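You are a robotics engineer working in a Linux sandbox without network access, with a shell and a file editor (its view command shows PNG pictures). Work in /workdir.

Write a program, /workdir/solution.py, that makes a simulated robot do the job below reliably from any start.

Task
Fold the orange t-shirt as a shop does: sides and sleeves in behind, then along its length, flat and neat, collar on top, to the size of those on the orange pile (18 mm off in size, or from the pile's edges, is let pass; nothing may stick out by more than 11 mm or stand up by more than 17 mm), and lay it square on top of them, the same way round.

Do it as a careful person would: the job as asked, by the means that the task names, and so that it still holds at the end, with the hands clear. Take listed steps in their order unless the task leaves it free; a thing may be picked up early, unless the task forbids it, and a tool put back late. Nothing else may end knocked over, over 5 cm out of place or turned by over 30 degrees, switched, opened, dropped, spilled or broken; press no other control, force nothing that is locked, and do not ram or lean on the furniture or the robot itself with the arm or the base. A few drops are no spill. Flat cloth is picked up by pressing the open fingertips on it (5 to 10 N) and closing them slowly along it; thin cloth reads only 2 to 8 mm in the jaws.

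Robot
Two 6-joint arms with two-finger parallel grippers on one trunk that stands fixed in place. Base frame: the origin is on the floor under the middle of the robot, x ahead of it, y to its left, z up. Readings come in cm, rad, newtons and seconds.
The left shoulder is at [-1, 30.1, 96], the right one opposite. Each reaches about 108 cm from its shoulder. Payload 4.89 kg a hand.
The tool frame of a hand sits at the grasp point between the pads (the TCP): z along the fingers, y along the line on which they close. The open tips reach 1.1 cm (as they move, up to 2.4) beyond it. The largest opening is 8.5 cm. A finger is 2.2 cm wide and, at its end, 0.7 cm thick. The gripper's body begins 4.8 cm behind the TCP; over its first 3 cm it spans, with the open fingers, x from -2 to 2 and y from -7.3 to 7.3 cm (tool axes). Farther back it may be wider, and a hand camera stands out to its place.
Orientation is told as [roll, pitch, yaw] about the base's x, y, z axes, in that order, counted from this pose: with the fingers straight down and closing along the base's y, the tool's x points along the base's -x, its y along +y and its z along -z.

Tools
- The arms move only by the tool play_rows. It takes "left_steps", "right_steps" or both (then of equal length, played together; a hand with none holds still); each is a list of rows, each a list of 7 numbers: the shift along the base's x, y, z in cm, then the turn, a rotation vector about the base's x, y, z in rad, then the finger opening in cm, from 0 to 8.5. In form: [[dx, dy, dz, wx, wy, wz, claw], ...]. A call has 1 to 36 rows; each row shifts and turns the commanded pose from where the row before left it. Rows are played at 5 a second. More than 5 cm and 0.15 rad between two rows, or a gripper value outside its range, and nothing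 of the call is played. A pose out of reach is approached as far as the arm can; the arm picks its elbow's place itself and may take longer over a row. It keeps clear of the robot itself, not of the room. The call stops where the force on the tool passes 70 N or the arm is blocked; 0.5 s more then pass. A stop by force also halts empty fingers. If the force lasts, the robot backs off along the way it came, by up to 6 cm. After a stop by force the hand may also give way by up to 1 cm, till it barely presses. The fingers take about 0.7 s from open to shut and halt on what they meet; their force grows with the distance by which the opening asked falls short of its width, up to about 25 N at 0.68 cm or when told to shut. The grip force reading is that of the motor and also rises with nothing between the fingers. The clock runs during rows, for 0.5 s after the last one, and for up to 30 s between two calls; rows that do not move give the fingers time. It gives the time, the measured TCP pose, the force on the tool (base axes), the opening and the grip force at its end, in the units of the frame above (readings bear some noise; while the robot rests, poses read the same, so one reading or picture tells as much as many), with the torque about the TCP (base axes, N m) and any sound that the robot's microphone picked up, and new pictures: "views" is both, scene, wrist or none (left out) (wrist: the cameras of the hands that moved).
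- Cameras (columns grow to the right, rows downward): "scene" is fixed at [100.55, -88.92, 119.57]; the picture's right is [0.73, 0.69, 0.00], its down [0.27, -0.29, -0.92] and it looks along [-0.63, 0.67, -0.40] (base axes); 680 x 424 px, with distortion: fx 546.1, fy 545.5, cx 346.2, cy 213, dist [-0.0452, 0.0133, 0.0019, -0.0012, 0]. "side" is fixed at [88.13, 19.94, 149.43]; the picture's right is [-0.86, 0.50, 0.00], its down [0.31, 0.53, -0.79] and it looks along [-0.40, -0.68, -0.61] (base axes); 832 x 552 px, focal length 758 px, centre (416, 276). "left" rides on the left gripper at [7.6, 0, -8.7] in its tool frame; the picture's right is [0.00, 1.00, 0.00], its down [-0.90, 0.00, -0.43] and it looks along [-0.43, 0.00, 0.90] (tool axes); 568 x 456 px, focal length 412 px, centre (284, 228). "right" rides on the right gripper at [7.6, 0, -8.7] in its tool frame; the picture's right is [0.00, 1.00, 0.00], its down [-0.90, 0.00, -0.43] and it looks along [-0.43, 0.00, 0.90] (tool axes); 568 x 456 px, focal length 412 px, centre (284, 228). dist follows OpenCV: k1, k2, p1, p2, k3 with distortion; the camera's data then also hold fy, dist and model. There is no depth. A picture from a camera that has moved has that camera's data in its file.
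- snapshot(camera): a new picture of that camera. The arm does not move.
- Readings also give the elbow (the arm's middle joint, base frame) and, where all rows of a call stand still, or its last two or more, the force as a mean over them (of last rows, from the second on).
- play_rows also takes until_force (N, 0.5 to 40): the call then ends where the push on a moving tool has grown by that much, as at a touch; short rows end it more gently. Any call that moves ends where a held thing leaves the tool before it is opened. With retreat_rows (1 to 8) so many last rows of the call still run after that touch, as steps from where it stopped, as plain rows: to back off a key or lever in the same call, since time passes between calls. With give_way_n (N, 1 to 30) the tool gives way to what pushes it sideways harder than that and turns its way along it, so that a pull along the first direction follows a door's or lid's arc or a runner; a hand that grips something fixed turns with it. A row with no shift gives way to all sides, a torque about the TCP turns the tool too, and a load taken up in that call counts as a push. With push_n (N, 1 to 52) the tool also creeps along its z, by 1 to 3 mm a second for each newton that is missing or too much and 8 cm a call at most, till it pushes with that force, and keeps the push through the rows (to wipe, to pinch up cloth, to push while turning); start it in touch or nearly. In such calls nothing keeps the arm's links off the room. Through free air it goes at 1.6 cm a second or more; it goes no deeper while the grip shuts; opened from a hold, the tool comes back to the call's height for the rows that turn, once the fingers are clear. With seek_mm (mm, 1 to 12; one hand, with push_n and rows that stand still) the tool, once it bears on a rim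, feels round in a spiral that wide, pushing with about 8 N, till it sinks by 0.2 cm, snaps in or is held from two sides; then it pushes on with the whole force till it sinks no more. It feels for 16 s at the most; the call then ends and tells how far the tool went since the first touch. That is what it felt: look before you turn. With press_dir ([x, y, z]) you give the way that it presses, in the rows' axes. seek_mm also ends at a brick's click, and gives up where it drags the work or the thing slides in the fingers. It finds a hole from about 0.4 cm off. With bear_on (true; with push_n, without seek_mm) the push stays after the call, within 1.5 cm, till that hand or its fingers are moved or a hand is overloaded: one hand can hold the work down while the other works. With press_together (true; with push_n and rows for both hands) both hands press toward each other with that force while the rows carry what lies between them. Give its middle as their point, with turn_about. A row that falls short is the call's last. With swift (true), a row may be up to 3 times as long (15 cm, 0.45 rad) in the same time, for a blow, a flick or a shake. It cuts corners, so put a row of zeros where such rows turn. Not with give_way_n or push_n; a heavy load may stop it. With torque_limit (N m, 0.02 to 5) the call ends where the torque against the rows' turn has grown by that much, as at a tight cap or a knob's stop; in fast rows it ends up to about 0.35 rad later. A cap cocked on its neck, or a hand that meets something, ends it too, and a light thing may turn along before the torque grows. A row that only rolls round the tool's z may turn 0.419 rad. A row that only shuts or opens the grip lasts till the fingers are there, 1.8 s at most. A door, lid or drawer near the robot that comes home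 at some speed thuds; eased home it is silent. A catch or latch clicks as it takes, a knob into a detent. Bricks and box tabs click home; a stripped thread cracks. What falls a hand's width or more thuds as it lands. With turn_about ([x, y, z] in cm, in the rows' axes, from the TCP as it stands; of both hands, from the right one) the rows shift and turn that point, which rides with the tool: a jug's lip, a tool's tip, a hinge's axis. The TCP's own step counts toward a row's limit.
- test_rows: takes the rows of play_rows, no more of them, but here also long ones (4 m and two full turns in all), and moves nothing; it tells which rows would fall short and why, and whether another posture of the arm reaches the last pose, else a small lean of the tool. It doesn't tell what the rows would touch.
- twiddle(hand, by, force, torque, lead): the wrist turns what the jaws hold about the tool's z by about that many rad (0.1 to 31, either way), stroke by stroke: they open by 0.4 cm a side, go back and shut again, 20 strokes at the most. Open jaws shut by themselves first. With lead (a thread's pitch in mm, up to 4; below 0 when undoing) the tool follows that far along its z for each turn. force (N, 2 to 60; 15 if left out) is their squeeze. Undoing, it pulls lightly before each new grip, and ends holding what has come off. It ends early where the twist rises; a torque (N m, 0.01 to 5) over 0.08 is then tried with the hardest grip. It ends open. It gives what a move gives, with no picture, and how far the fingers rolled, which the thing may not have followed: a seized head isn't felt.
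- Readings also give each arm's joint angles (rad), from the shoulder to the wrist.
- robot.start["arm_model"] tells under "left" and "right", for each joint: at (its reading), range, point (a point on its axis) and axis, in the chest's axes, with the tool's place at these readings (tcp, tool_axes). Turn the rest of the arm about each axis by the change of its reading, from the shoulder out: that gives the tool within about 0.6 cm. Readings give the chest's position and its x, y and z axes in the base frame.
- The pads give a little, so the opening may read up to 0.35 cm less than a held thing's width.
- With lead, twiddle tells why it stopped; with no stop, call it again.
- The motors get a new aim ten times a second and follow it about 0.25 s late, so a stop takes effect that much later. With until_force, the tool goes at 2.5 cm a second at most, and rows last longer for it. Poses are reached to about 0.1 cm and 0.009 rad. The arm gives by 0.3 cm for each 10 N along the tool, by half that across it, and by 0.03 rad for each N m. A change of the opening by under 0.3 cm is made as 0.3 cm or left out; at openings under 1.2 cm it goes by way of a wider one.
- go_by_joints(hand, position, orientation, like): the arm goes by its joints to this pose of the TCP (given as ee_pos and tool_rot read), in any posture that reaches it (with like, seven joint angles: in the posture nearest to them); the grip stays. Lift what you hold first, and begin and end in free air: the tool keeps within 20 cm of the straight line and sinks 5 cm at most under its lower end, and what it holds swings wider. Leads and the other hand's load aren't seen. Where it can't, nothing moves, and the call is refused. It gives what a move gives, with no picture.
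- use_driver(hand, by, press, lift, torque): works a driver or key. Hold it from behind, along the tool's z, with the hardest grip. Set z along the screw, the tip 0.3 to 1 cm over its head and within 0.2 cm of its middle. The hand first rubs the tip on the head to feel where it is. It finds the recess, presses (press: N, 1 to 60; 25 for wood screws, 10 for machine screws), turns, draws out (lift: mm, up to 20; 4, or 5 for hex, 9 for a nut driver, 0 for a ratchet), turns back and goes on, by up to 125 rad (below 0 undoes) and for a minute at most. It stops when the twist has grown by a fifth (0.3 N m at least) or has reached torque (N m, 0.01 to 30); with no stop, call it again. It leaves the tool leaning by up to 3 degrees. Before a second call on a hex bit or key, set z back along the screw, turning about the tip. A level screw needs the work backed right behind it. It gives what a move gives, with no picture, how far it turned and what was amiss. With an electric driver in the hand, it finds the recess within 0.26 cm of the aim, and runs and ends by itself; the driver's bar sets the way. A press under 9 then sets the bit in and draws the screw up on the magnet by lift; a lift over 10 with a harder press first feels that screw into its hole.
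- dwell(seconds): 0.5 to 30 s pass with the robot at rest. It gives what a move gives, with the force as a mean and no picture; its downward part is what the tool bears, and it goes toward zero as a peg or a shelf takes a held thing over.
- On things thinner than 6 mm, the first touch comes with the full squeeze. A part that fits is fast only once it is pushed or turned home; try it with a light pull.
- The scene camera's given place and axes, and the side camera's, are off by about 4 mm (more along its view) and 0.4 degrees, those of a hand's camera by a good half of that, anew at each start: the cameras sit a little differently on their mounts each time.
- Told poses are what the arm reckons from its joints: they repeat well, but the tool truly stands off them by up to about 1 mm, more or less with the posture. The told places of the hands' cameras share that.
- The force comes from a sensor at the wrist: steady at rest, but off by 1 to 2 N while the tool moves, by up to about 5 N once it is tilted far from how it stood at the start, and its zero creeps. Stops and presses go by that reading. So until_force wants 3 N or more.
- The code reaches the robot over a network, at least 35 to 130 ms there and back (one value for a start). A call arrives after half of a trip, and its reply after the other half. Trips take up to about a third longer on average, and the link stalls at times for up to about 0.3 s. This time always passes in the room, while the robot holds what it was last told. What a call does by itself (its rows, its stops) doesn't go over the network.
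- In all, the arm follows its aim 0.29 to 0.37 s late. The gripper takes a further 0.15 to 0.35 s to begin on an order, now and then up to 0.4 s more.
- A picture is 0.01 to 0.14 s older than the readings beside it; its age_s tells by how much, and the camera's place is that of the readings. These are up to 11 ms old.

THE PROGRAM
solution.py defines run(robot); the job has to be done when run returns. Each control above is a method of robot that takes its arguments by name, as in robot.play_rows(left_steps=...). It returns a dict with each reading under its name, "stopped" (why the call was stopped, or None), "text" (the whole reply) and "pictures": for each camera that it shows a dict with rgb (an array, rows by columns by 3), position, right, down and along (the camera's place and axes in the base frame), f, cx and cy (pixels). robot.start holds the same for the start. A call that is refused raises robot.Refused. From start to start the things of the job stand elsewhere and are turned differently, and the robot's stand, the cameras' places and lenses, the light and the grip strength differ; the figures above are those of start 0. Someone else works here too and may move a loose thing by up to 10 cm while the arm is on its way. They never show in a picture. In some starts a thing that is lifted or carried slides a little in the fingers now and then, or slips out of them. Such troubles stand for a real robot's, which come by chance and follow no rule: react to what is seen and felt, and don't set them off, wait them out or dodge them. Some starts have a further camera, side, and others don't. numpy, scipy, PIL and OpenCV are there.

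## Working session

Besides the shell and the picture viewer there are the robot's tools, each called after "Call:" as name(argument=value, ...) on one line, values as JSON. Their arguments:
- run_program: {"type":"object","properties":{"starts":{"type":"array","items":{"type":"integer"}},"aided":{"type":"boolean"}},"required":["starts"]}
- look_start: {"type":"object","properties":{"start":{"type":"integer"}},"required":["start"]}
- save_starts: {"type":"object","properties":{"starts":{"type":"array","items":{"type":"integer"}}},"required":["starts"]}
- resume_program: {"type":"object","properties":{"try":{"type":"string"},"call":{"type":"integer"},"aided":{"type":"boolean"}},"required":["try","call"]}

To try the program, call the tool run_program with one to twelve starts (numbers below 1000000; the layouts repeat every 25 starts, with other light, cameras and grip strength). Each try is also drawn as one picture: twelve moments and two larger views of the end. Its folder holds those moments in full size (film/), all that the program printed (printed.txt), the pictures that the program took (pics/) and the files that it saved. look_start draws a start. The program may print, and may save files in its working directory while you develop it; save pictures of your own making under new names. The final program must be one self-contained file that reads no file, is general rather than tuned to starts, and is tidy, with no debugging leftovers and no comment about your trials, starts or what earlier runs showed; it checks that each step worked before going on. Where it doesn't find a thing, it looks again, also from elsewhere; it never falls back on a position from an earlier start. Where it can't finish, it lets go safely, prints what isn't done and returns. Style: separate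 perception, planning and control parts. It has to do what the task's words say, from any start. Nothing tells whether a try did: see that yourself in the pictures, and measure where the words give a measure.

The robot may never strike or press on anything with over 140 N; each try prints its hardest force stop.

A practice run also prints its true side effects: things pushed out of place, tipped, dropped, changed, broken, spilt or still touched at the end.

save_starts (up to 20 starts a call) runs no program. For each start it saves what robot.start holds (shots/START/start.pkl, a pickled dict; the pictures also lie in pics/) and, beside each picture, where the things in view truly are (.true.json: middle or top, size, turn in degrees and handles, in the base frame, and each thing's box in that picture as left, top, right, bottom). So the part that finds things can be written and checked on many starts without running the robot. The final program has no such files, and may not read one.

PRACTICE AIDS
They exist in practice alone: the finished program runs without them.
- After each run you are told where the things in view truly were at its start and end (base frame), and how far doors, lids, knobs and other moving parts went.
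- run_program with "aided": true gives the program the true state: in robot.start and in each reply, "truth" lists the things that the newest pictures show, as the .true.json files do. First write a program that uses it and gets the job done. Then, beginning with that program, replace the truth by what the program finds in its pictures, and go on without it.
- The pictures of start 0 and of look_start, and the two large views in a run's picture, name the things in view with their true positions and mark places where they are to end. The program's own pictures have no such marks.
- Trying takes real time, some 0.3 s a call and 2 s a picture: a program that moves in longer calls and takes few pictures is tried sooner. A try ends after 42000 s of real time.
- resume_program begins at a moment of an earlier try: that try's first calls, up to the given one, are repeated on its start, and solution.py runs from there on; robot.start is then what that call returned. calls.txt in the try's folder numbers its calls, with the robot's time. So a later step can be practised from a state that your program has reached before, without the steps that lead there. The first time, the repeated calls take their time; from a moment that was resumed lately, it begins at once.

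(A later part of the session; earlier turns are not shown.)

View /workdir/view/m.jpg

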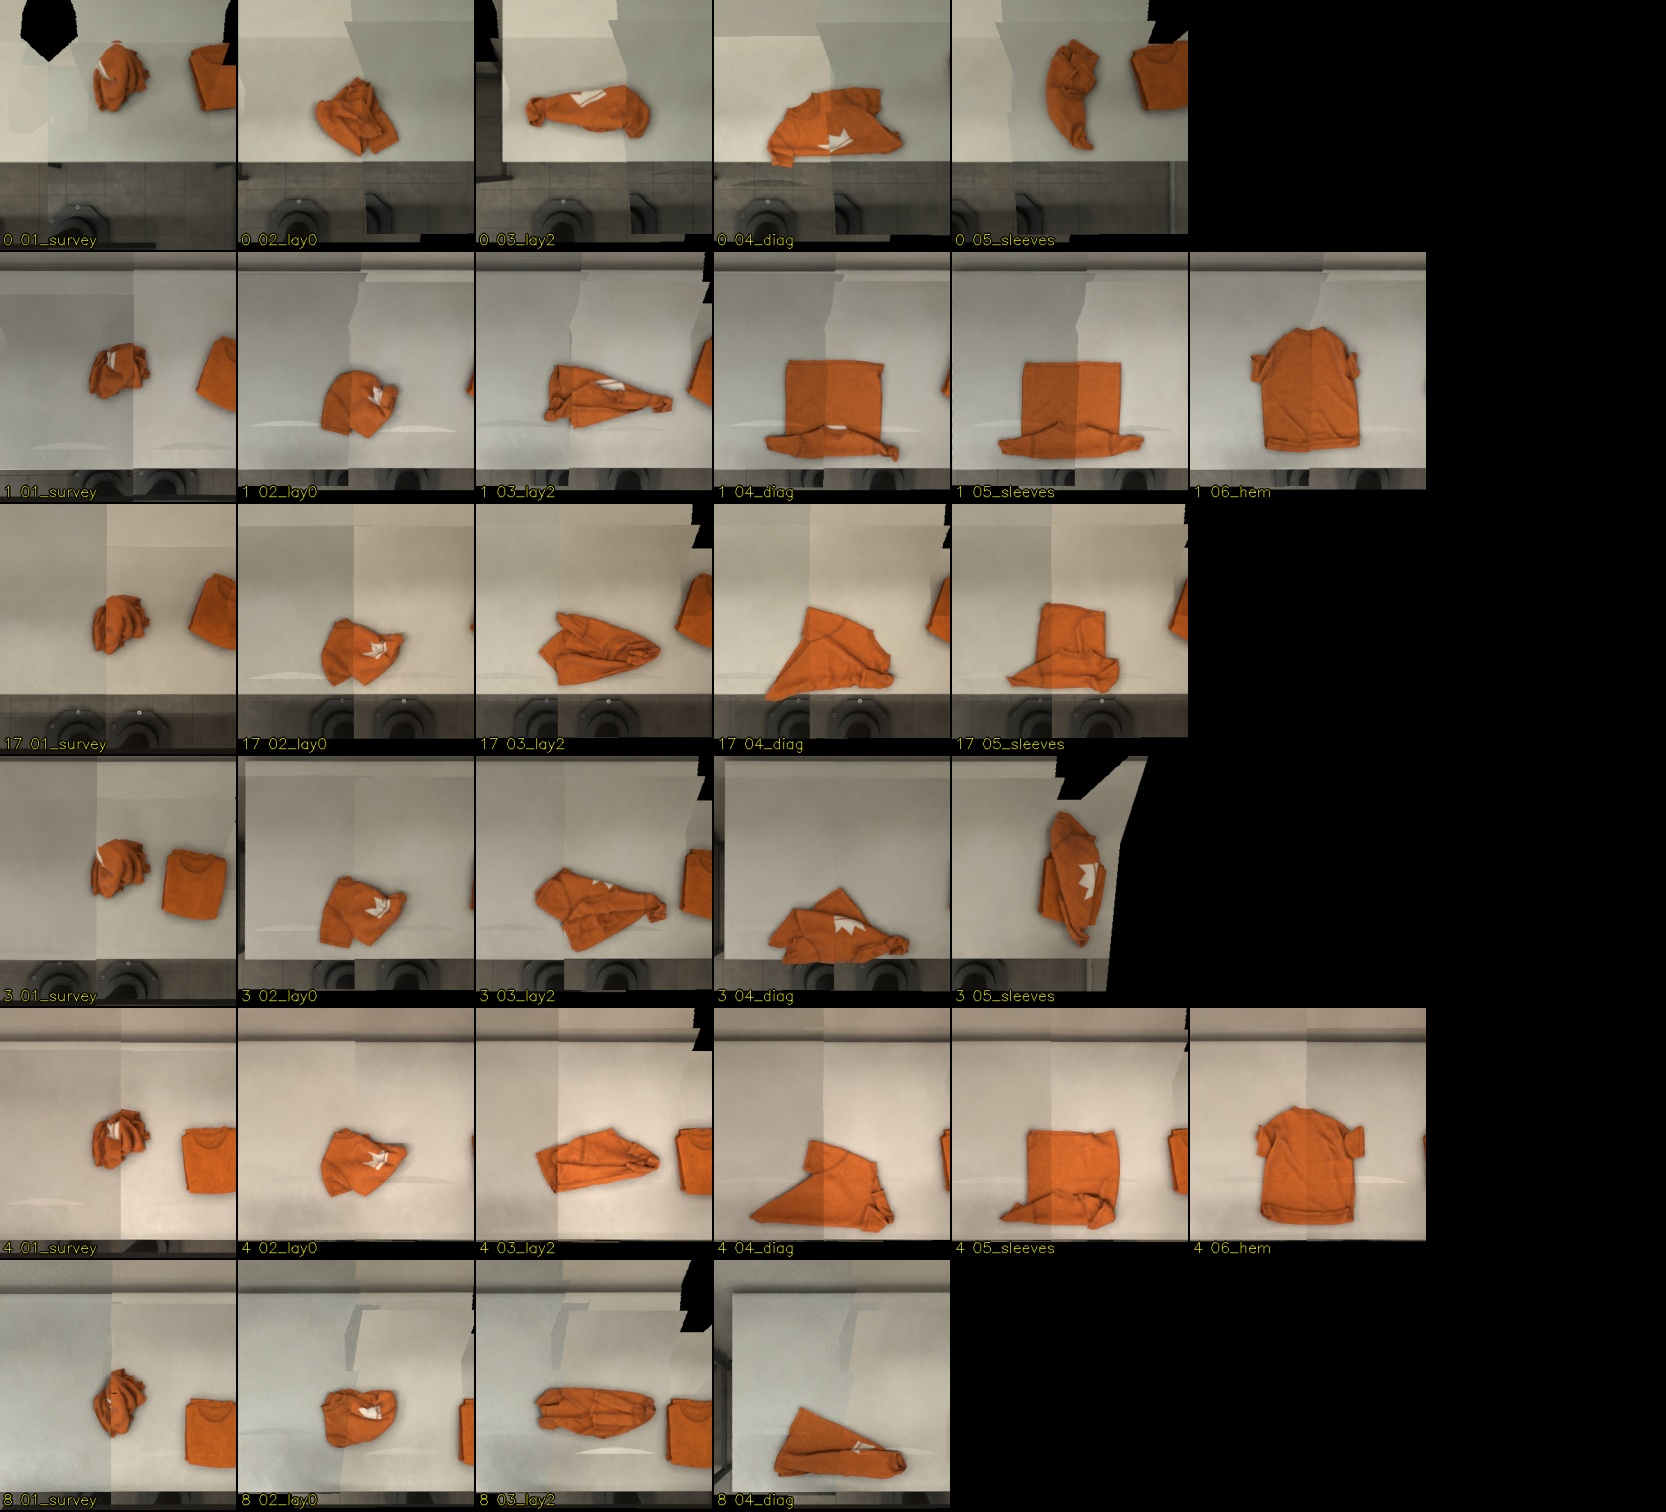

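```bash
cd /workdir && cat dev/e6.py; head -c 5000 runs/009_start4/out.txt; echo; sed -n 1,60p runs/010_start4/log.txt | cut -c1-260
```

```text
def run(robot):
    a = Arms(robot)
    a.go({'left': (np.array([60, 30, 105.]), attitude()), 'right': (np.array([55, -30, 105.]), attitude())})
    out = open('out.txt', 'w')
    def rows(h, poses):
        ps = [(a.position(h), a.turn(h))] + poses
        return [[*map(float, q - p), *map(float, (B * A.inv()).as_rotvec()), 3.0] for (p, A), (q, B) in zip(ps, ps[1:])]
    first = True
    for z in (77, 125):
      for yaw in (0, -1.57, 1.57):
        for lean in (-.5, 0, .5):
            for y in (10, 25, 40, 55):
                r = robot.test_rows(left_steps=rows('left', [(np.array([x, y, z], float), attitude(yaw, lean)) for x in range(56, 18, -2)]))
                if first: print({k: v for k, v in r.items() if k != 'text'}); first = False
                print('near', z, yaw, lean, y, '|', r['text'].replace('\n', ' / '), file=out)
    for y in (0, 15, 30):
        for ang in (0, 45, 70, 90, -45, -70, -90):
            d = heading(np.radians(90 - ang))
            c = np.array([62, y])
            L = [(at_height(c + d * g / 2, 77), attitude(-1.57 - np.radians(ang) if ang < 20 else -1.57)) for g in range(44, 6, -2)]
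            R = [(at_height(c - d * g / 2, 77), attitude(1.57 - np.radians(ang) if ang > -20 else 1.57)) for g in range(44, 6, -2)]
            r = robot.test_rows(left_steps=rows('left', L), right_steps=rows('right', R))
            print('pair', y, ang, '|', r['text'].replace('\n', ' / '), file=out)
near 77 0 -0.5 10 | every row is in reach
near 77 0 -0.5 25 | every row is in reach
near 77 0 -0.5 40 | left hand would fall short: row 19 (row 19: the arm would meet the robot's body; short by 0.8 cm and 0.0 rad; no clear posture reaches the last pose from here; it does with the tool turned by [-0.157, 0.192, 0.087] rad about the base axes)
near 77 0 -0.5 55 | every row is in reach
near 77 0 0 10 | every row is in reach
near 77 0 0 25 | left hand would fall short: row 16, 17, 18, 19 (row 16: the arm would meet the robot's body; short by 1.4 cm and 0.0 rad; another posture of the arm reaches the last pose)
near 77 0 0 40 | left hand would fall short: row 13, 14, 15, 16, 17, 18, 19 (row 13: the arm would meet the robot's body; short by 1.4 cm and 0.0 rad; no clear posture reaches the last pose from here; it does with the tool turned by [0.0, 0.262, 0.0] rad about the base axes)
near 77 0 0 55 | left hand would fall short: row 15, 16, 17, 18, 19 (row 15: the arm would meet the robot's body; short by 2.1 cm and 0.0 rad; another posture of the arm reaches the last pose)
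near 77 0 0.5 10 | every row is in reach
near 77 0 0.5 25 | left hand would fall short: row 10, 11, 12, 13, 14, 15, 16, 17, 18, 19 (row 10: the arm would meet the robot's body; short by 0.4 cm and 0.0 rad; no clear posture reaches the last pose from here; it does with the tool turned by [0.0, 0.262, 0.0] rad about the base axes)
near 77 0 0.5 40 | left hand would fall short: row 7, 8, 9, 10, 11, 12, 13, 14, 15, 16, 17, 18, 19 (row 7: the arm would meet the robot's body; short by 0.8 cm and 0.0 rad; no clear posture reaches the last pose from here)
near 77 0 0.5 55 | left hand would fall short: row 8, 9, 10, 11, 12, 13, 14, 15, 16, 17, 18, 19 (row 8: the arm would meet the robot's body; short by 0.6 cm and 0.0 rad; no clear posture reaches the last pose from here; it does with the tool turned by [0.0, 0.524, 0.0] rad about the base axes)
near 77 -1.57 -0.5 10 | left hand would fall short: row 19 (row 19: the arm would meet the robot's body; short by 1.5 cm and 0.0 rad; no clear posture reaches the last pose from here; it does with the tool turned by [0.0, 0.524, 0.0] rad about the base axes)
near 77 -1.57 -0.5 25 | left hand would fall short: row 19 (row 19: the arm would meet the robot's body; short by 1.4 cm and 0.0 rad; no clear posture reaches the last pose from here; it does with the tool turned by [0.0, 0.524, 0.0] rad about the base axes)
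near 77 -1.57 -0.5 40 | left hand would fall short: row 19 (row 19: the arm would meet the robot's body; short by 1.4 cm and 0.0 rad; no clear posture reaches the last pose from here; it does with the tool turned by [0.0, 0.524, 0.0] rad about the base axes)
near 77 -1.57 -0.5 55 | left hand would fall short: row 19 (row 19: the arm would meet the robot's body; short by 1.4 cm and 0.0 rad; no clear posture reaches the last pose from here; it does with the tool turned by [0.0, 0.524, 0.0] rad about the base axes)
near 77 -1.57 0 10 | left hand would fall short: row 18, 19 (row 18: the arm would meet the robot's body; short by 0.5 cm and 0.0 rad; no clear posture reaches the last pose from here)
near 77 -1.57 0 25 | left hand would fall short: row 16, 17, 18, 19 (row 16: the arm would meet the robot's body; short by 1.5 cm and 0.0 rad; no clear posture reaches the last pose from here)
near 77 -1.57 0 40 | left hand would fall short: row 13, 14, 15, 16, 17, 18, 19 (row 13: the arm would meet the robot's body; short by 1.3 cm and 0.0 rad; no clear posture reaches the last pose from here)
near 77 -1.57 0 55 | left hand would fall short: row 15, 16, 17, 18, 19 (row 15: the arm would meet the robot's body; short by 2.0 cm and 0.0 rad; no clear posture reaches the last pose from here)
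near 77 -1.57 0.5 10 | left hand would fall short: row 17, 18, 19 (row 17: the arm would meet the robot's body; short by 2.0 cm and 0.0 rad; no clear posture reaches the last pose from here)
near 77 -1.57 0.5 25 | left hand would fall short: row 10, 11, 12, 13, 14, 15, 16, 17, 18, 19 (row 10: the arm would meet the robot's body; short by 0.5 cm and 0.0 rad; no clear posture reaches the last pose from here)
near 77 -1.57 0.5 40 | left hand would fall short: row 7, 8, 9, 10, 11, 12, 13, 14, 15, 16, 17, 18, 19 (row 7: the arm would meet the robot's body; short by 0.8 cm and 0.0 rad; no clear posture reaches the last pose from here)
near 77 -1.57 0.5 55 | left hand would fall short: row 8, 9, 10, 11, 12, 13, 14, 15, 16, 17, 18, 19 (row 8: the arm would meet the robot's body; short by 0.6 cm and 0.0 rad; no clear posture reaches the last pose from here)
near 77 1.57 -0.5 10 | left hand would fall short: row 19 (row 19: the arm would meet the robot's body; short by 1.5 cm and 0.0 rad; no clear posture reaches the last pose from here; it does with the tool turned by [0.0, 0.524, 0.0] rad about the base axes)
near 77 1.57 -0.5 25 | left hand would fall short: row 19 (row 19: the arm would meet the robot's body; short by 1.4 cm and 0.0 rad; 
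#1 [2s] t=2.6 n=9   L[42.7,20.0,131.3] [0.0,0.29,-0.0] F[0.1,0.6,0.3] o8.51 g0.0 R[42.7,-30.6,131.3] [-0.0,0.3,0.0] F[0.2,-0.1,0.5] o8.51 g0.0
#2 snap left
#3 snap right
#4 [3s] t=4.3 n=4   L[41.8,20.0,131.4] [0.0,-0.06,-0.0] F[0.1,-0.3,-0.5] o8.51 g0.1 R[41.8,-30.6,131.4] [0.0,-0.07,-0.0] F[0.5,0.4,0.5] o8.51 g0.0
#5 snap left
#6 snap right
#7 [6s] t=6.7 n=6   R[47.9,-38.8,116.2] [0.0,0.33,0.0] F[0.1,-0.2,0.6] o8.51 g0.1
#8 snap right
  truth 1 survey {'own_corners': [[49.4, -3.3, 74.2], [57.1, -2.3, 74.1], [58.0, -14.6, 74.1], [52.1, 3.3, 74.3]], 'neck': [66.1, -10.7, 74.2], 'top_z': 86.8, 'lies_open': 0.17}
  LOOK 1 survey flat 0.427 creased 0.525 area 303 face_up None
table Table(z=74.0, near=np.float64(20.5), far=np.float64(91.75), left=np.float64(59.75)) pile [ 48.82958984 -38.67100906] -85.8150839805603 [20.91968155 23.29139137]
variant False open
#9 [9s] t=9.5 n=4   R[44.0,-38.6,118.4] [-0.0,0.0,-0.0] F[0.4,-0.3,0.0] o8.51 g0.0
MOVE string end [40.5 48.3] drag [0. 1.] cost 0.0
#10 [18s] t=13.3 n=15   L[48.6,2.1,76.6] [0.0,0.0,-0.63] F[0.4,0.0,6.7] o4.67 g1.0
#11 [37s] t=14.7 n=3 {'push_n': 6.0}  L[48.6,2.1,76.6] [0.0,-0.0,-0.63] F[0.4,0.3,6.5] o4.67 g0.7
#12 [109s] t=18.9 n=6   L[48.6,2.1,76.9] [0.0,0.0,-0.63] F[1.3,0.7,2.9] o0.56 g20.4
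#13 [191s] t=22.7 n=15   L[40.4,-8.6,132.2] [0.0,0.0,-1.57] F[0.8,0.1,-0.7] o0.51 g20.7
#14 [271s] t=27.9 n=22   L[40.5,48.4,77.7] [-0.0,-0.01,-1.57] F[0.1,-0.5,0.6] o0.51 g21.1
#15 [293s] t=31.0 n=9   L[40.5,50.2,86.8] [-0.0,-0.01,-1.57] F[0.2,0.2,0.1] o3.23 g0.0
#16 [295s] t=34.8 n=15   L[38.5,36.3,124.2] [0.0,0.43,-0.0] F[0.3,0.4,0.5] o8.51 g0.0 R[38.5,6.3,124.2] [0.0,0.43,0.01] F[-0.2,-0.1,0.1] o8.51 g0.1
#17 snap left
#18 snap right
#19 [298s] t=36.4 n=3   L[37.9,36.4,124.4] [-0.0,0.17,0.0] F[0.5,0.0,0.0] o8.51 g0.0 R[38.0,6.3,124.4] [0.0,0.17,-0.01] F[-0.5,0.4,0.1] o8.51 g0.1
#20 snap left
#21 snap right
  truth 2 string {'own_corners': [[37.0, 30.8, 74.2], [39.1, 14.6, 74.1], [39.3, 7.0, 74.1], [44.4, 43.7, 74.1]], 'neck': [46.7, 23.7, 77.1], 'top_z': 79.4, 'lies_open': 0.3}
  LOOK 2 string flat 0.554 creased 0.623 area 528 face_up None
MOVE ends end [35.5  9.3] drag [-1.  0.] cost -0.5
#22 [308s] t=41.0 n=15   L[40.4,47.9,76.6] [-0.0,0.0,-1.39] F[0.7,0.0,0.1] o4.64 g0.0 R[39.2,7.5,76.6] [-0.0,0.0,1.16] F[0.2,0.3,0.3] o4.64 g0.1
#23 [325s] t=42.4 n=3 {'push_n': 6.0}  L[40.4,47.9,76.1] [-0.0,0.0,-1.39] F[0.2,-1.0,3.1] o4.64 g0.2 R[39.2,7.4,76.3] [-0.01,0.0,1.16] F[-0.3,-0.8,6.5] o4.67 g1.5
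#24 [453s] t=50.5 n=6   L[40.4,47.9,76.4] [-0.0,0.0,-1.39] F[-0.1,-0.3,3.4] o0.72 g8.8 R[39.3,7.5,76.6] [-0.0,0.0,1.16] F[0.8,0.0,7.0] o0.51 g3.5
#25 [508s] t=54.4 n=15   L[76.5,29.0,116.2] [0.0,0.0,-1.57] F[0.5,0.2,-0.8] o0.72 g7.9 R[76.3,-10.5,116.0] [-0.04,-0.02,1.58] F[0.1,0.7,-0.4] o0.48 g3.2
#26 [544s] t=57.4 n=17 {'until_force': 3.5} stopped in row 12 (left hand): the force on the tool changed by as much as was asked; the commanded pose now lies on the row's line, as far along as the tool got L[76.5,33.8,116.2] [0.0,0.0,-1.57] F[0.3,-2.6,-0.5] o0
#27 [597s] t=61.6 n=17   L[35.5,33.0,77.7] [-0.0,-0.0,-1.57] F[0.5,-1.1,-0.2] o0.72 g8.6 R[35.5,-14.3,77.8] [-0.0,0.0,1.57] F[0.3,0.5,0.5] o0.48 g3.2
#28 [623s] t=64.8 n=9   L[33.5,33.0,86.8] [0.0,-0.0,-1.57] F[0.4,0.1,0.1] o3.23 g0.1 R[33.5,-14.4,86.7] [-0.0,0.0,1.57] F[-0.3,-0.3,0.5] o3.17 g0.1
#29 [626s] t=68.6 n=15   L[52.6,24.4,124.2] [-0.0,0.43,-0.0] F[-0.2,0.9,-0.3] o8.48 g0.1 R[52.6,-5.6,124.2] [0.0,0.43,0.0] F[-0.5,0.2,0.1] o8.51 g0.1
#30 snap left
#31 snap right
#32 [627s] t=70.1 n=3   L[51.9,24.3,124.4] [-0.0,0.17,0.0] F[0.9,0.6,0.1] o8.48 g0.0 R[51.8,-5.6,124.4] [-0.0,0.17,0.0] F[0.2,0.2,0.2] o8.51 g0.1
#33 snap left
#34 snap right
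  truth 3 ends {'own_corners': [[58.0, 33.6, 74.2], [62.9, 1.0, 74.3], [35.5, -12.8, 74.3], [39.2, 31.6, 74.6]], 'neck': [48.0, 9.6, 74.6], 'top_z': 77.3, 'lies_open': 0.58}
  LOOK 3 ends flat 0.662 creased 0.923 area 1060 face_up None
MOVE side end [73.  15.3] drag [0.94 0.34] cost 1.1
#35 [637s] t=77.3 n=25   L[60.9,1.3,76.6] [0.0,-0.0,-2.71] F[0.5,0.1,0.1] o3.65 g0.0 R[35.5,-12.1,76.4] [0.0,-0.0,1.32] F[0.2,-0.1,0.4] o4.64 g0.1
#36 [649s] t=78.7 n=3 {'push_n': 6.0}  L[60.9,1.3,76.4] [-0.0,-0.0,-2.71] F[-0.8,0.9,8.6] o3.68 g1.5 R[35.5,-12.1,76.1] [0.0,-0.0,1.32] F[-1.0,-0.9,7.1] o4.64 g0.4
#37 [750s] t=86.5 n=6   L[60.9,1.3,76.6] [0.0,-0.0,-2.71] F[-0.7,1.5,8.4] o0.51 g4.1 R[35.4,-12.0,76.4] [0.0,0.0,1.32] F[-1.0,-1.2,9.5] o0.61 g3.6
#38 [797s] t=90.9 n=18   L[18.2,10.2,128.1] [0.0,0.0,-1.22] F[0.6,0.1,-0.1] o0.45 g2.5 R[27.8,-15.9,128.2] [0.0,0.0,1.92] F[0.4,0.2,-0.3] o0.61 g2.8
#39 [820s] t=93.1 n=6 {'until_force': 3.5}  L[17.2,12.8,128.2] [-0.0,0.0,-1.22] F[0.9,-0.7,-0.3] o0.45 g2.3 R[28.8,-18.6,128.2] [0.0,-0.0,1.92] F[0.0,1.1,-0.1] o0.61 g2.6
#40 [871s] t=98.1 n=21   L[67.3,31.1,77.7] [0.0,-0.0,-1.23] F[0.0,-0.1,0.0] o0.45 g2.5 R[78.7,-0.4,77.7] [-0.0,0.0,1.92] F[-0.6,0.1,0.2] o0.61 g3.3
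#41 [893s] t=101.3 n=9   L[69.0,31.8,86.8] [0.0,-0.0,-1.23] F[0.4,-0.2,-0.1] o3.23 g0.0 R[80.5,0.2,86.9] [-0.0,0.0,1.92] F[-0.2,0.0,0.7] o3.2 g0.2
#42 [895s] t=105.5 n=17   L[47.4,21.7,124.2] [0.0,0.43,0.0] F[-0.1,0.4,0.0] o8.51 g0.1 R[47.4,-8.3,124.2] [-0.01,0.42,-0.0] F[-0.3,0.5,0.6] o8.48 g0.0
#43 snap left
#44 snap right
#45 [897s] t=107.0 n=3   L[46.9,21.8,124.3] [-0.0,0.18,0.0] F[0.3,0.2,0.2] o8.51 g0.1 R[46.7,-8.3,124.4] [0.0,0.18,0.0] F[0.1,0.1,0.4] o8.48 g0.2
#46 snap left
#47 snap right
  truth 4 side {'own_corners': [[36.5, 28.4, 74.2], [69.3, 33.2, 74.6], [79.5, 0.9, 74.2], [34.0, -9.6, 75.6]], 'neck': [55.2, 0.0, 74.9], 'top_z': 77.9, 'lies_open': 0.78}
  LOOK 4 side flat 0.785 creased 0.924 area 1414 face_up None
```

```bash
cd /workdir && cat tools/mock.py tools/plan_test.py tools/fit_test.py build.sh
```

```text
"""Kinematic stand-in for the robot with a scripted table picture."""
import sys,os,pickle,time; sys.path.insert(0,'/workdir')
import numpy as np, cv2
from scipy.spatial.transform import Rotation as R
import solution as S
class Refused(Exception): pass
class Mock:
    Refused=Refused
    def __init__(s,script):
        s.p={'left':np.array([53.,19,101]),'right':np.array([56.,-31,105])}; s.R={h:R.identity() for h in s.p}; s.o={h:8.5 for h in s.p}
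        s.script=script; s.k=0; s.clock=0; s.start=s.reply(); s.start['pictures']={}; s.active=0
    def reply(s):
        d={'stopped':None,'text':'every row is in reach','clock':round(s.clock,1),'pictures':{}}
        for h in s.p:
            d.update({h+'_ee_pos':s.p[h].tolist(),h+'_tool_rot':s.R[h].as_euler('xyz').tolist(),h+'_contact_force':[0,0,0],h+'_opening':max(s.o[h],.3),h+'_grip_force':40 if s.o[h]==0 else 0})
        return d
    def play_rows(s,left_steps=None,right_steps=None,**k):
        rel=False
        if left_steps and right_steps: assert len(left_steps)==len(right_steps)
        for h,rows in (('left',left_steps),('right',right_steps)):
            if not rows: continue
            assert 1<=len(rows)<=36
            for r in rows:
                assert np.linalg.norm(r[:3])<=5 and np.linalg.norm(r[3:6])<=.15 and 0<=r[6]<=8.5,r
                s.p[h]=s.p[h]+r[:3]; s.R[h]=R.from_rotvec(r[3:6])*s.R[h]
                if s.o[h]==0 and r[6]>0: rel=True
                s.o[h]=r[6]
            n=len(rows)
        s.clock+=n/5+.6; s.k+=rel
        d=s.reply()
        if 'until_force' in k and any(r and r[0][2]<0 for r in (left_steps,right_steps)):
            for h,rows in (('left',left_steps),('right',right_steps)):
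                if rows and s.p[h][2]<76.4: s.p[h][2]=76.4; d=s.reply(); d['stopped']='touch'
        return d
    def test_rows(s,**k): return {'text':'every row is in reach','stopped':None}
    def dwell(s,**k): return s.reply()
    def snapshot(s,camera):
        d=s.reply()
        if camera in s.p:
            A=s.R[camera].as_matrix()@np.diag([-1,1,-1]); c=dict(position=s.p[camera]+A@[7.6,0,-8.7],right=A@[0,1,0],down=A@[-.903,0,-.43],along=A@[-.43,0,.903],f=412.,cx=284.,cy=228.)
            v,u=np.indices((456,568)); ray=c['along']+((u+.5-284)/412)[...,None]*c['right']+((v+.5-228)/412)[...,None]*c['down']
            P=c['position']+ray*((74.5-c['position'][2])/ray[...,2])[...,None]; r,cc=S.xy_to_cell(P[...,:2])
            c['rgb']=cv2.remap(s.script[min(s.k,len(s.script)-1)],cc.astype(np.float32),r.astype(np.float32),cv2.INTER_LINEAR); d['pictures']={camera:c}
        return d
def raw(n): return cv2.imread('/workdir/runs/006_start4/'+n+'.png')[...,::-1].copy()
base=raw('raw01_survey'); cv2.rectangle(base,(300,150),(462,400),(200,190,175),-1)
def poly(P,f):
    im=base.copy(); cv2.fillPoly(im,[np.stack(S.xy_to_cell(f.world(P))[::-1],-1).round().astype(np.int32)],(200,90,30)); return im
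f=S.Frame((56,-8),S.heading(1.35)); O=S.OUTLINE
def shirt(n):
    im=raw(n); m=S.orange(im); m[:,470:]=0; m=S.ndimage.binary_fill_holes(m); o=base.copy(); o[m]=im[m]; return o
clip=lambda a,b,c,d:np.clip(O,(a,c),(b,d))
sg=1 if f.side[0]>0 else -1
script=[raw('raw01_survey'),shirt('raw03_lay2'),shirt('raw04_diag'),poly(O,f),poly(clip(-99 if sg>0 else -10.4,10.4 if sg>0 else 99,0,99),f),poly(clip(-10.4,10.4,0,99),f),poly(clip(-10.4,10.4,24,99),f),base]
os.makedirs('/tmp/mock',exist_ok=True); os.chdir('/tmp/mock'); os.system('rm -f *')
m=Mock(script); t=time.time(); S.run(m); print('ok',m.clock,time.time()-t)
import sys,glob,time; sys.path.insert(0,'tools')
exec(''.join(open('dev/'+f).read() for f in ('a_geom.py','b_percep.py','b2_shape.py','p_plan.py')))
L={0:((76,-80),-90,46,20),1:((59,-34.4),-112,25.75,65.5),4:((49.4,-38.6),-85,20.5,59.75),6:((82.6,-29.9),-84,46,68),7:((50.9,-16),-117,21,75),8:((41.6,-20.6),-92,20.75,69.75),12:((80.7,-10.3),-65,46,80),17:((64.8,-41.2),-113,35.5,59.75)}
for s,(c,yaw,near,left) in L.items():
    pile=Box(Frame(c,heading(np.radians(yaw+90))),np.array([21.,24])); table=Table(74,near,near+72,left)
    for nm,hang in (('collarL',hang_between(CUFF_CORNER,HEM_CORNER)),('collarR',hang_between(HEM_CORNER,CUFF_CORNER))):
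        for sense in (-1,1):
            t=time.time(); l=choose_lay(HANDS,hang,pair_ways((sense,)),table,pile)
            print(s,nm,sense,l.end.round(),round(np.degrees(angle_of(l.across))-90),round(l.cost,1),end=' | ')
    print(round(time.time()-t,2))
import sys,glob,time; sys.path.insert(0,'tools')
from vz import tile,label,save
exec(open('dev/a_geom.py').read()+open('dev/b_percep.py').read()+open('dev/b2_shape.py').read())
def dense(P,n=20): return np.vstack([a+(b-a)*np.linspace(0,1,n)[:,None] for a,b in zip(P,np.roll(P,-1,0))])
ims=[]
for f in sys.argv[1:]:
    rgb=cv2.imread(f)[...,::-1].copy(); v=TopView.__new__(TopView); v.orange=orange(rgb)
    m=max([b for b in v.blobs() if b.sum()>3000],key=lambda b:points_of(b)[:,1].mean())
    t=time.time(); flat,cr=fit_drapes(m); print(f,round(time.time()-t,1),round(flat.match,3),[round(d.match,3) for d in cr], m.sum()*CELL**2)
    im=cv2.imread(f.replace('raw','top'))[...,::-1].copy()
    px=lambda p:np.stack(xy_to_cell(p)[::-1],-1).round().astype(np.int32)
    cv2.polylines(im,[px(cr[0].place(dense(OUTLINE)))],True,(0,255,255),1)
    for k in (HEM_CORNER,CUFF_CORNER):
        for s in (1,-1): cv2.circle(im,tuple(map(int,px(cr[0].place(k*(s,1))))),4,(0,255,0) if k[1] else (255,0,255),1)
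    c=px(points_of(m).mean(0)); im=np.pad(im,((150,150),(150,150),(0,0)))[c[1]+20:c[1]+280,c[0]+10:c[0]+290]
    ims.append(label(im,f'{cr[0].match:.2f} {cr[1].match:.2f} f{flat.match:.2f}'))
save('view/m.jpg',tile(ims,5,280))
#!/bin/sh
cd /workdir
cat dev/a_geom.py dev/b_percep.py dev/b2_shape.py dev/p_plan.py dev/c_control.py dev/d_job.py "$@" > solution.py
python3 -m py_compile solution.py
```

```bash
cd /workdir && grep pair runs/009_start4/out.txt | cut -c1-330; grep -h "^table" runs/010_*/log.txt; grep -h -B1 -A1 "n=6 " runs/010_start{4,8,0,17}/log.txt | grep -E "push_n|n=6 " | grep -v until | awk '{print $1,$2,$3,$4,$5,$6,$7,$8,$9,$10,$11,$12,$13,$14,$15,$16}' | cut -c1-200 | head -70
```

```text
pair 0 0 | every row is in reach
pair 0 45 | left hand would fall short: row 19 (row 19: the arm would meet the other arm; short by 0.9 cm and 0.0 rad; another posture of the arm reaches the last pose)
pair 0 70 | every row is in reach
pair 0 90 | every row is in reach
pair 0 -45 | left hand would fall short: row 19 (row 19: the arm would meet the other arm; short by 0.9 cm and 0.0 rad; another posture of the arm reaches the last pose)
pair 0 -70 | every row is in reach
pair 0 -90 | left hand would fall short: row 14, 15, 16 (row 14: the arm would meet the other arm; short by 0.4 cm and 0.0 rad; another posture of the arm reaches the last pose) / right hand would fall short: row 15, 16 (row 15: the arm would meet the other arm; short by 1.0 cm and 0.0 rad; another posture of the arm reaches the
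pair 15 0 | every row is in reach
pair 15 45 | every row is in reach
pair 15 70 | every row is in reach
pair 15 90 | every row is in reach
pair 15 -45 | left hand would fall short: row 19 (row 19: the arm would meet the other arm; short by 0.4 cm and 0.0 rad; another posture of the arm reaches the last pose)
pair 15 -70 | every row is in reach
pair 15 -90 | left hand would fall short: row 16, 17, 18 (row 16: the arm would meet the other arm; short by 0.8 cm and 0.0 rad; another posture of the arm reaches the last pose) / right hand would fall short: row 1, 2, 3, 4, 5, 17, 18 (row 1: joint 3 at its end (1 is at the shoulder); short by 4.8 cm and 0.122 rad; another post
pair 30 0 | every row is in reach
pair 30 45 | left hand would fall short: row 17, 18, 19 (row 17: the arm would meet the other arm; short by 1.0 cm and 0.0 rad; another posture of the arm reaches the last pose) / right hand would fall short: row 18, 19 (row 18: the arm would meet the other arm; short by 1.0 cm and 0.0 rad; no clear posture reaches the last pose
pair 30 70 | every row is in reach
pair 30 90 | every row is in reach
pair 30 -45 | left hand would fall short: row 19 (row 19: the arm would meet the other arm; short by 0.4 cm and 0.0 rad; another posture of the arm reaches the last pose)
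pair 30 -70 | right hand would fall short: row 1, 2, 3, 4, 5, 6, 7, 8, 9, 10, 11, 12, 13, 14, 15, 16, 17, 19 (row 1: joint 3 at its end (1 is at the shoulder); short by 9.5 cm and 0.209 rad; no clear posture reaches the last pose from here; it does with the tool turned by [0.0, -0.524, 0.0] rad about the base axes)
pair 30 -90 | right hand would fall short: row 1, 2, 3, 4, 5, 6, 7, 8, 9, 10, 11, 12, 13, 14, 15, 16, 17, 18, 19 (row 1: joint 3 at its end (1 is at the shoulder); short by 16.7 cm and 0.367 rad; no clear posture reaches the last pose from here; it does with the tool turned by [0.524, 0.0, 0.0] rad about the base axes)
table Table(z=74.0, near=np.float64(45.75), far=np.float64(117.0), left=np.float64(20.25)) pile [ 75.57138824 -79.85894012] -77.31961631774902 [20.70731735 23.04268265]
table Table(z=74.0, near=np.float64(26.0), far=np.float64(97.0), left=np.float64(65.25)) pile [ 58.91809845 -34.26723862] -111.80140686035156 [20.70503044 23.35118866]
table Table(z=74.0, near=np.float64(35.5), far=np.float64(106.5), left=np.float64(59.75)) pile [ 64.28448486 -41.28879547] -111.80140686035156 [20.84430122 23.39761162]
table Table(z=74.0, near=np.float64(30.75), far=np.float64(102.0), left=np.float64(55.0)) pile [ 57.01538086 -37.20162582] -98.88065338134767 [20.87947273 23.23371887]
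table Table(z=74.0, near=np.float64(20.5), far=np.float64(91.75), left=np.float64(59.75)) pile [ 48.82958984 -38.67100906] -85.8150839805603 [20.91968155 23.29139137]
table Table(z=74.0, near=np.float64(20.75), far=np.float64(92.0), left=np.float64(69.75)) pile [ 41.33248901 -20.69044876] -92.04541015625 [21.0044632  23.57425499]
#7 [6s] t=6.7 n=6 R[47.9,-38.8,116.2] [0.0,0.33,0.0] F[0.1,-0.2,0.6] o8.51 g0.1       
#11 [37s] t=14.7 n=3 {'push_n': 6.0} L[48.6,2.1,76.6] [0.0,-0.0,-0.63] F[0.4,0.3,6.5] o4.67 g0.7     
#12 [109s] t=18.9 n=6 L[48.6,2.1,76.9] [0.0,0.0,-0.63] F[1.3,0.7,2.9] o0.56 g20.4       
#23 [325s] t=42.4 n=3 {'push_n': 6.0} L[40.4,47.9,76.1] [-0.0,0.0,-1.39] F[0.2,-1.0,3.1] o4.64 g0.2 R[39.2,7.4,76.3] [-0.01,0.0,1.16] F[-0.3,-0.8,6.5] o4.67 g1.5
#24 [453s] t=50.5 n=6 L[40.4,47.9,76.4] [-0.0,0.0,-1.39] F[-0.1,-0.3,3.4] o0.72 g8.8 R[39.3,7.5,76.6] [-0.0,0.0,1.16] F[0.8,0.0,7.0] o0.51 g3.5  
#36 [649s] t=78.7 n=3 {'push_n': 6.0} L[60.9,1.3,76.4] [-0.0,-0.0,-2.71] F[-0.8,0.9,8.6] o3.68 g1.5 R[35.5,-12.1,76.1] [0.0,-0.0,1.32] F[-1.0,-0.9,7.1] o4.64 g0.4
#37 [750s] t=86.5 n=6 L[60.9,1.3,76.6] [0.0,-0.0,-2.71] F[-0.7,1.5,8.4] o0.51 g4.1 R[35.4,-12.0,76.4] [0.0,0.0,1.32] F[-1.0,-1.2,9.5] o0.61 g3.6  
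#49 [920s] t=114.0 n=3 {'push_n': 6.0} L[36.4,26.9,76.4] [0.01,0.0,-1.67] F[0.6,0.2,7.1] o3.65 g0.6 R[33.3,-7.8,76.5] [-0.0,-0.0,1.47] F[-0.3,0.2,4.7] o3.68 g0.2
#50 [1005s] t=122.3 n=6 L[36.4,26.9,76.6] [0.0,0.0,-1.67] F[0.6,-1.0,8.6] o0.4 g1.9 R[33.3,-7.8,76.7] [-0.0,-0.01,1.47] F[0.2,-0.7,6.0] o0.61 g2.1  
#61 [1127s] t=147.2 n=3 {'push_n': 6.0} L[67.3,31.6,76.4] [0.0,-0.0,-1.17] F[-0.4,-0.1,8.4] o3.65 g1.6 R[79.7,-1.0,76.5] [0.0,-0.0,1.96] F[-0.2,0.2,6.9] o3.65 g0.3
#62 [1212s] t=155.1 n=6 L[67.2,31.5,76.6] [0.0,-0.0,-1.17] F[-1.2,-0.1,7.4] o0.48 g2.2 R[79.7,-1.0,76.6] [0.0,-0.01,1.97] F[-1.8,-0.3,7.5] o0.61 g3.0  
#73 [1362s] t=179.6 n=3 {'push_n': 6.0} L[32.3,32.5,76.5] [-0.04,0.01,-1.74] F[0.3,0.1,6.2] o3.68 g0.3 R[25.7,-0.4,76.6] [-0.0,-0.0,1.41] F[-0.5,-0.1,5.5] o3.65 g0.2
#74 [1449s] t=187.6 n=6 L[32.3,32.5,76.6] [-0.04,0.01,-1.73] F[1.6,0.3,5.9] o0.51 g3.6 R[25.7,-0.3,76.7] [-0.0,-0.0,1.41] F[0.2,0.7,5.6] o0.45 g2.2  
#86 [1615s] t=213.6 n=3 {'push_n': 6.0} L[32.6,31.9,76.6] [-0.05,0.01,-1.7] F[0.2,-0.1,6.4] o3.65 g0.9 R[26.9,-1.9,76.6] [-0.0,-0.01,1.44] F[-0.6,-0.8,5.3] o3.6 g0.5
#87 [1719s] t=221.6 n=6 L[32.5,31.9,76.6] [-0.05,0.01,-1.7] F[0.4,0.4,3.8] o0.4 g2.6 R[26.9,-2.0,76.7] [0.0,-0.01,1.44] F[0.5,0.3,3.2] o0.45 g2.9  
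#99 [1855s] t=247.7 n=3 {'push_n': 6.0} L[32.7,32.8,76.5] [-0.04,0.01,-1.7] F[-0.2,-0.5,5.3] o3.65 g0.6 R[26.4,-1.1,76.5] [-0.01,-0.0,1.44] F[-0.9,-0.3,5.2] o3.65 g0.5
#100 [1900s] t=252.8 n=6 L[32.7,32.7,76.6] [-0.04,0.01,-1.7] F[0.5,0.5,4.0] o0.24 g20.6 R[26.5,-1.1,76.7] [-0.01,-0.0,1.43] F[1.4,-0.3,5.8] o0.24 g21.3  
#7 [6s] t=7.0 n=6 R[40.3,-21.2,116.2] [0.0,0.33,0.0] F[-0.7,0.8,0.1] o8.53 g0.1       
#11 [43s] t=15.6 n=3 {'push_n': 6.0} L[42.0,15.8,76.6] [0.0,-0.01,-0.21] F[-0.6,0.6,5.7] o4.68 g1.2     
#12 [203s] t=23.2 n=6 L[42.0,15.9,76.9] [0.0,-0.0,-0.21] F[0.2,0.6,5.6] o0.65 g14.1       
#23 [413s] t=48.2 n=3 {'push_n': 6.0} L[40.6,53.8,76.2] [0.0,-0.0,-1.52] F[0.0,-0.2,5.8] o4.64 g1.2 R[38.9,15.4,76.5] [0.0,-0.0,0.9] F[-0.2,-0.1,4.8] o4.64 g1.0
#24 [542s] t=56.5 n=6 L[40.6,53.8,76.5] [0.0,-0.0,-1.52] F[0.3,1.0,5.4] o0.61 g12.9 R[39.0,15.3,76.8] [0.0,-0.0,0.9] F[-0.1,0.0,5.4] o0.43 g24.7  
#36 [776s] t=84.2 n=3 {'push_n': 6.0} L[55.7,14.2,76.4] [0.0,-0.0,-0.56] F[-0.4,0.3,5.3] o4.61 g0.4 R[28.7,5.7,76.2] [0.0,-0.0,0.92] F[-0.7,-1.1,6.5] o4.61 g0.3
#37 [888s] t=92.7 n=6 L[55.7,14.3,76.6] [0.0,-0.0,-0.56] F[-0.1,0.5,4.5] o0.65 g6.7 R[28.7,5.7,76.4] [0.0,-0.0,0.92] F[0.1,-0.4,6.1] o0.47 g6.2  
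#49 [1075s] t=120.6 n=3 {'push_n': 6.0} L[39.3,45.2,76.3] [0.0,-0.0,-1.0] F[0.1,-0.2,6.2] o4.64 g0.9 R[29.9,10.9,76.4] [-0.01,-0.0,1.38] F[0.1,-0.9,8.2] o3.71 g1.0
#50 [1163s] t=128.3 n=6 L[39.4,45.2,76.5] [0.0,-0.0,-1.0] F[-6.6,-2.8,38.3] o0.4 g25.3 R[29.9,10.9,76.6] [-0.01,-0.0,1.37] F[0.0,0.7,3.4] o0.4 g3.7  
#61 [1299s] t=153.3 n=3 {'push_n': 6.0} L[32.5,45.0,76.4] [-0.08,0.04,-0.98] F[0.6,-0.4,6.2] o4.68 g1.1 R[26.9,9.4,76.5] [-0.01,0.0,1.47] F[0.2,-0.6,7.5] o3.67 g0.8
#62 [1397s] t=161.2 n=6 L[32.5,44.9,76.6] [-0.09,0.04,-0.99] F[-0.6,0.1,3.0] o0.36 g24.9 R[26.9,9.4,76.6] [-0.0,0.0,1.47] F[1.9,0.4,7.2] o0.4 g5.2  
#73 [1564s] t=187.6 n=3 {'push_n': 6.0} L[32.7,45.0,76.4] [-0.09,0.03,-1.09] F[-1.2,-0.4,4.3] o4.61 g0.2 R[27.2,9.9,76.5] [-0.01,-0.0,1.47] F[-0.7,-0.5,6.8] o3.64 g0.4
#74 [1650s] t=195.3 n=6 L[32.6,45.1,76.5] [-0.09,0.03,-1.09] F[-0.5,0.0,0.2] o0.43 g4.6 R[27.3,10.0,76.6] [-0.0,-0.01,1.47] F[0.1,0.6,7.1] o0.36 g5.6  
#85 [1825s] t=222.6 n=3 {'push_n': 6.0} L[32.8,44.9,76.4] [-0.1,0.0,-1.36] F[-0.6,0.0,4.9] o4.64 g0.4 R[26.9,10.6,76.5] [-0.01,0.0,1.46] F[-0.2,-0.9,6.5] o3.67 g0.8
#86 [1893s] t=230.3 n=6 L[32.8,44.9,76.5] [-0.1,0.0,-1.36] F[-0.3,0.1,-0.3] o0.36 g24.9 R[27.0,10.7,76.6] [-0.0,-0.0,1.47] F[0.8,0.4,7.2] o0.43 g5.3  
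#97 [2014s] t=255.8 n=3 {'push_n': 6.0} L[32.6,44.1,76.5] [-0.09,0.01,-1.36] F[0.2,0.2,5.4] o4.68 g0.8 R[26.6,10.7,76.5] [-0.01,-0.0,1.47] F[-0.4,-0.8,6.5] o3.6 g0.6
#98 [2083s] t=264.2 n=6 L[32.5,44.1,76.6] [-0.09,0.01,-1.36] F[0.3,-0.3,1.5] o0.36 g23.8 R[26.7,10.7,76.6] [-0.0,-0.0,1.46] F[1.0,0.7,7.3] o0.32 g8.3  
#11 [47s] t=16.6 n=3 {'push_n': 6.0} R[66.0,-36.4,76.7] [0.0,-0.0,-0.48] F[-1.0,0.6,5.9] o4.62 g0.6     
#12 [223s] t=24.3 n=6 R[66.0,-36.3,76.9] [0.0,-0.01,-0.48] F[1.0,1.0,5.4] o0.75 g13.3       
#23 [417s] t=48.0 n=3 {'push_n': 6.0} L[65.9,-1.6,76.2] [0.0,-0.0,-1.36] F[-1.1,1.0,7.5] o4.62 g0.8 R[62.2,-39.9,76.4] [0.0,-0.01,1.3] F[0.5,0.2,4.4] o4.62 g0.3
#24 [544s] t=56.6 n=6 L[65.9,-1.6,76.4] [0.0,0.0,-1.36] F[-1.5,0.9,7.1] o0.68 g8.1 R[62.2,-39.9,76.6] [0.0,-0.01,1.3] F[-1.2,0.2,3.8] o0.61 g15.1  
#36 [752s] t=82.6 n=3 {'push_n': 6.0} L[65.2,-7.4,76.4] [-0.01,-0.0,-0.69] F[-0.8,0.8,6.2] o4.62 g0.7 R[67.2,-37.9,76.4] [0.0,-0.0,0.75] F[-0.7,-1.0,7.4] o4.62 g1.1
#37 [855s] t=90.8 n=6 L[65.2,-7.5,76.6] [-0.01,-0.0,-0.69] F[0.1,-1.9,5.2] o0.41 g24.6 R[67.2,-37.9,76.7] [-0.0,0.0,0.75] F[0.1,2.1,6.5] o0.37 g7.3  
#49 [1022s] t=118.7 n=3 {'push_n': 6.0} L[84.1,8.8,76.5] [0.0,0.0,-2.87] F[-1.1,-0.1,4.9] o3.67 g0.4 R[49.6,3.3,76.7] [-0.0,-0.0,0.27] F[-1.1,-0.6,6.1] o3.64 g1.2
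#50 [1106s] t=126.0 n=6 L[84.1,8.8,76.7] [0.01,0.0,-2.88] F[-0.2,-1.1,5.2] o0.41 g4.1 R[49.7,3.3,76.8] [-0.0,-0.0,0.27] F[0.4,-0.6,5.1] o0.0 g20.2  
#59 [1170s] t=144.4 n=3 {'push_n': 6.0} L[84.3,8.0,76.4] [0.0,-0.0,-2.38] F[-0.3,-0.5,5.1] o4.62 g0.5 R[49.2,2.9,76.6] [-0.0,-0.0,0.24] F[-0.5,-0.8,5.5] o3.64 g0.8
#60 [1257s] t=151.7 n=6 L[84.4,7.9,76.7] [0.0,0.0,-2.38] F[0.4,-0.8,5.4] o0.48 g6.9 R[49.2,2.9,76.8] [0.0,-0.01,0.23] F[0.3,-0.5,4.9] o0.44 g5.3  
#71 [1418s] t=176.9 n=3 {'push_n': 6.0} L[53.1,5.0,76.5] [0.0,-0.0,-1.49] F[-0.4,1.0,7.3] o3.64 g0.6 R[56.6,-30.1,76.5] [-0.01,0.0,1.64] F[-0.6,-0.8,5.9] o3.64 g0.1
#72 [1519s] t=185.2 n=6 L[53.2,4.9,76.6] [0.0,-0.0,-1.49] F[0.4,-0.9,7.0] o0.27 g25.5 R[56.7,-30.1,76.6] [-0.0,-0.0,1.65] F[0.4,1.1,7.6] o0.48 g4.5  
#83 [1663s] t=210.6 n=3 {'push_n': 6.0} L[95.1,-14.0,77.3] [1.04,-0.24,-1.99] F[-1.4,1.8,7.1] o3.6 g0.0 R[74.8,-42.3,76.5] [0.0,0.0,1.29] F[-0.5,0.1,7.7] o3.67 g1.1
#84 [1745s] t=218.8 n=6 L[95.1,-14.0,77.1] [1.03,-0.24,-1.99] F[-1.0,1.8,1.5] o0.0 g19.9 R[74.8,-42.2,76.7] [0.0,-0.0,1.29] F[-1.8,0.9,8.5] o0.44 g3.6  
#11 [41s] t=15.1 n=3 {'push_n': 6.0} L[52.6,3.4,76.7] [0.0,-0.01,-0.63] F[-0.4,1.0,5.0] o4.69 g0.8     
#12 [218s] t=23.4 n=6 L[52.6,3.4,77.0] [0.0,-0.0,-0.63] F[-0.5,1.2,4.1] o0.8 g10.4       
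#24 [442s] t=49.3 n=3 {'push_n': 6.0} L[63.7,11.5,76.5] [0.0,0.0,-1.23] F[-0.2,0.7,4.9] o4.58 g0.1     
#25 [487s] t=53.1 n=6 L[63.7,11.5,76.8] [0.0,-0.0,-1.23] F[-0.7,0.6,3.4] o0.63 g12.6       
#36 [671s] t=79.5 n=3 {'push_n': 6.0} L[73.7,12.0,76.5] [0.01,0.0,-2.49] F[-1.4,0.1,5.9] o4.69 g0.6 R[69.5,-25.4,76.3] [-0.01,-0.0,2.52] F[-1.0,0.3,6.6] o4.69 g1.2
#37 [788s] t=87.3 n=6 L[73.7,12.0,76.8] [0.01,0.0,-2.5] F[-0.3,0.2,4.8] o0.8 g9.5 R[69.6,-25.4,76.6] [-0.0,-0.0,2.52] F[0.1,1.1,6.6] o0.53 g3.6  
#49 [983s] t=112.9 n=3 {'push_n': 6.0} L[61.9,2.2,76.6] [0.0,0.0,-0.12] F[-1.6,-0.2,5.2] o4.65 g0.7 R[40.1,-25.4,76.2] [0.0,0.0,1.34] F[-0.7,-0.5,3.7] o4.65 g0.0
#50 [1034s] t=116.4 n=6 L[62.0,2.2,76.8] [0.0,-0.0,-0.12] F[-1.5,-0.2,5.2] o0.45 g21.1 R[40.2,-25.4,76.4] [0.0,0.0,1.34] F[0.2,-0.7,3.5] o0.49 g20.9  
#62 [1209s] t=143.3 n=3 {'push_n': 6.0} L[40.3,-0.4,76.2] [0.01,0.0,-1.09] F[-1.2,1.5,6.8] o4.65 g0.7     
#63 [1241s] t=146.8 n=6 L[40.3,-0.5,76.5] [0.01,-0.0,-1.09] F[1.1,0.8,7.8] o0.49 g20.7       
#74 [1405s] t=171.3 n=3 {'push_n': 6.0} L[67.0,35.3,76.3] [0.0,0.0,-1.71] F[-0.6,1.3,5.2] o4.65 g0.9 R[68.2,-16.9,76.1] [0.0,-0.0,1.77] F[-0.1,-0.7,1.0] o4.58 g0.0
#75 [1511s] t=178.6 n=6 L[67.0,35.3,76.6] [0.0,-0.0,-1.71] F[-1.0,-0.7,5.0] o0.45 g6.0 R[68.1,-16.9,76.4] [0.0,-0.0,1.77] F[-0.1,-0.3,0.3] o0.49 g20.8  
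#87 [1657s] t=203.9 n=3 {'push_n': 6.0} L[39.1,25.4,76.2] [0.0,-0.01,-1.34] F[-1.3,0.6,0.6] o4.58 g0.0 R[68.6,9.1,76.5] [0.0,0.0,2.64] F[-1.3,-0.6,6.8] o3.64 g0.8
#88 [1810s] t=217.1 n=6 L[39.1,25.4,76.4] [0.0,-0.0,-1.33] F[-0.9,0.3,1.5] o0.53 g2.0 R[68.6,9.0,76.6] [0.0,0.0,2.64] F[0.7,-1.1,6.1] o0.35 g7.6  
#100 [1950s] t=243.1 n=3 {'push_n': 6.0} L[38.2,31.5,76.2] [0.0,-0.0,-0.9] F[-0.7,1.3,5.2] o4.69 g0.4 R[38.9,-0.0,76.5] [0.0,0.0,1.6] F[-0.2,-0.8,3.6] o3.64 g0.3
#101 [2020s] t=251.2 n=6 L[38.2,31.5,76.4] [0.0,0.0,-0.9] F[-2.2,0.0,3.4] o0.49 g5.1 R[38.9,-0.0,76.6] [0.0,0.0,1.6] F[0.1,-0.2,3.5] o0.38 g3.2  
```

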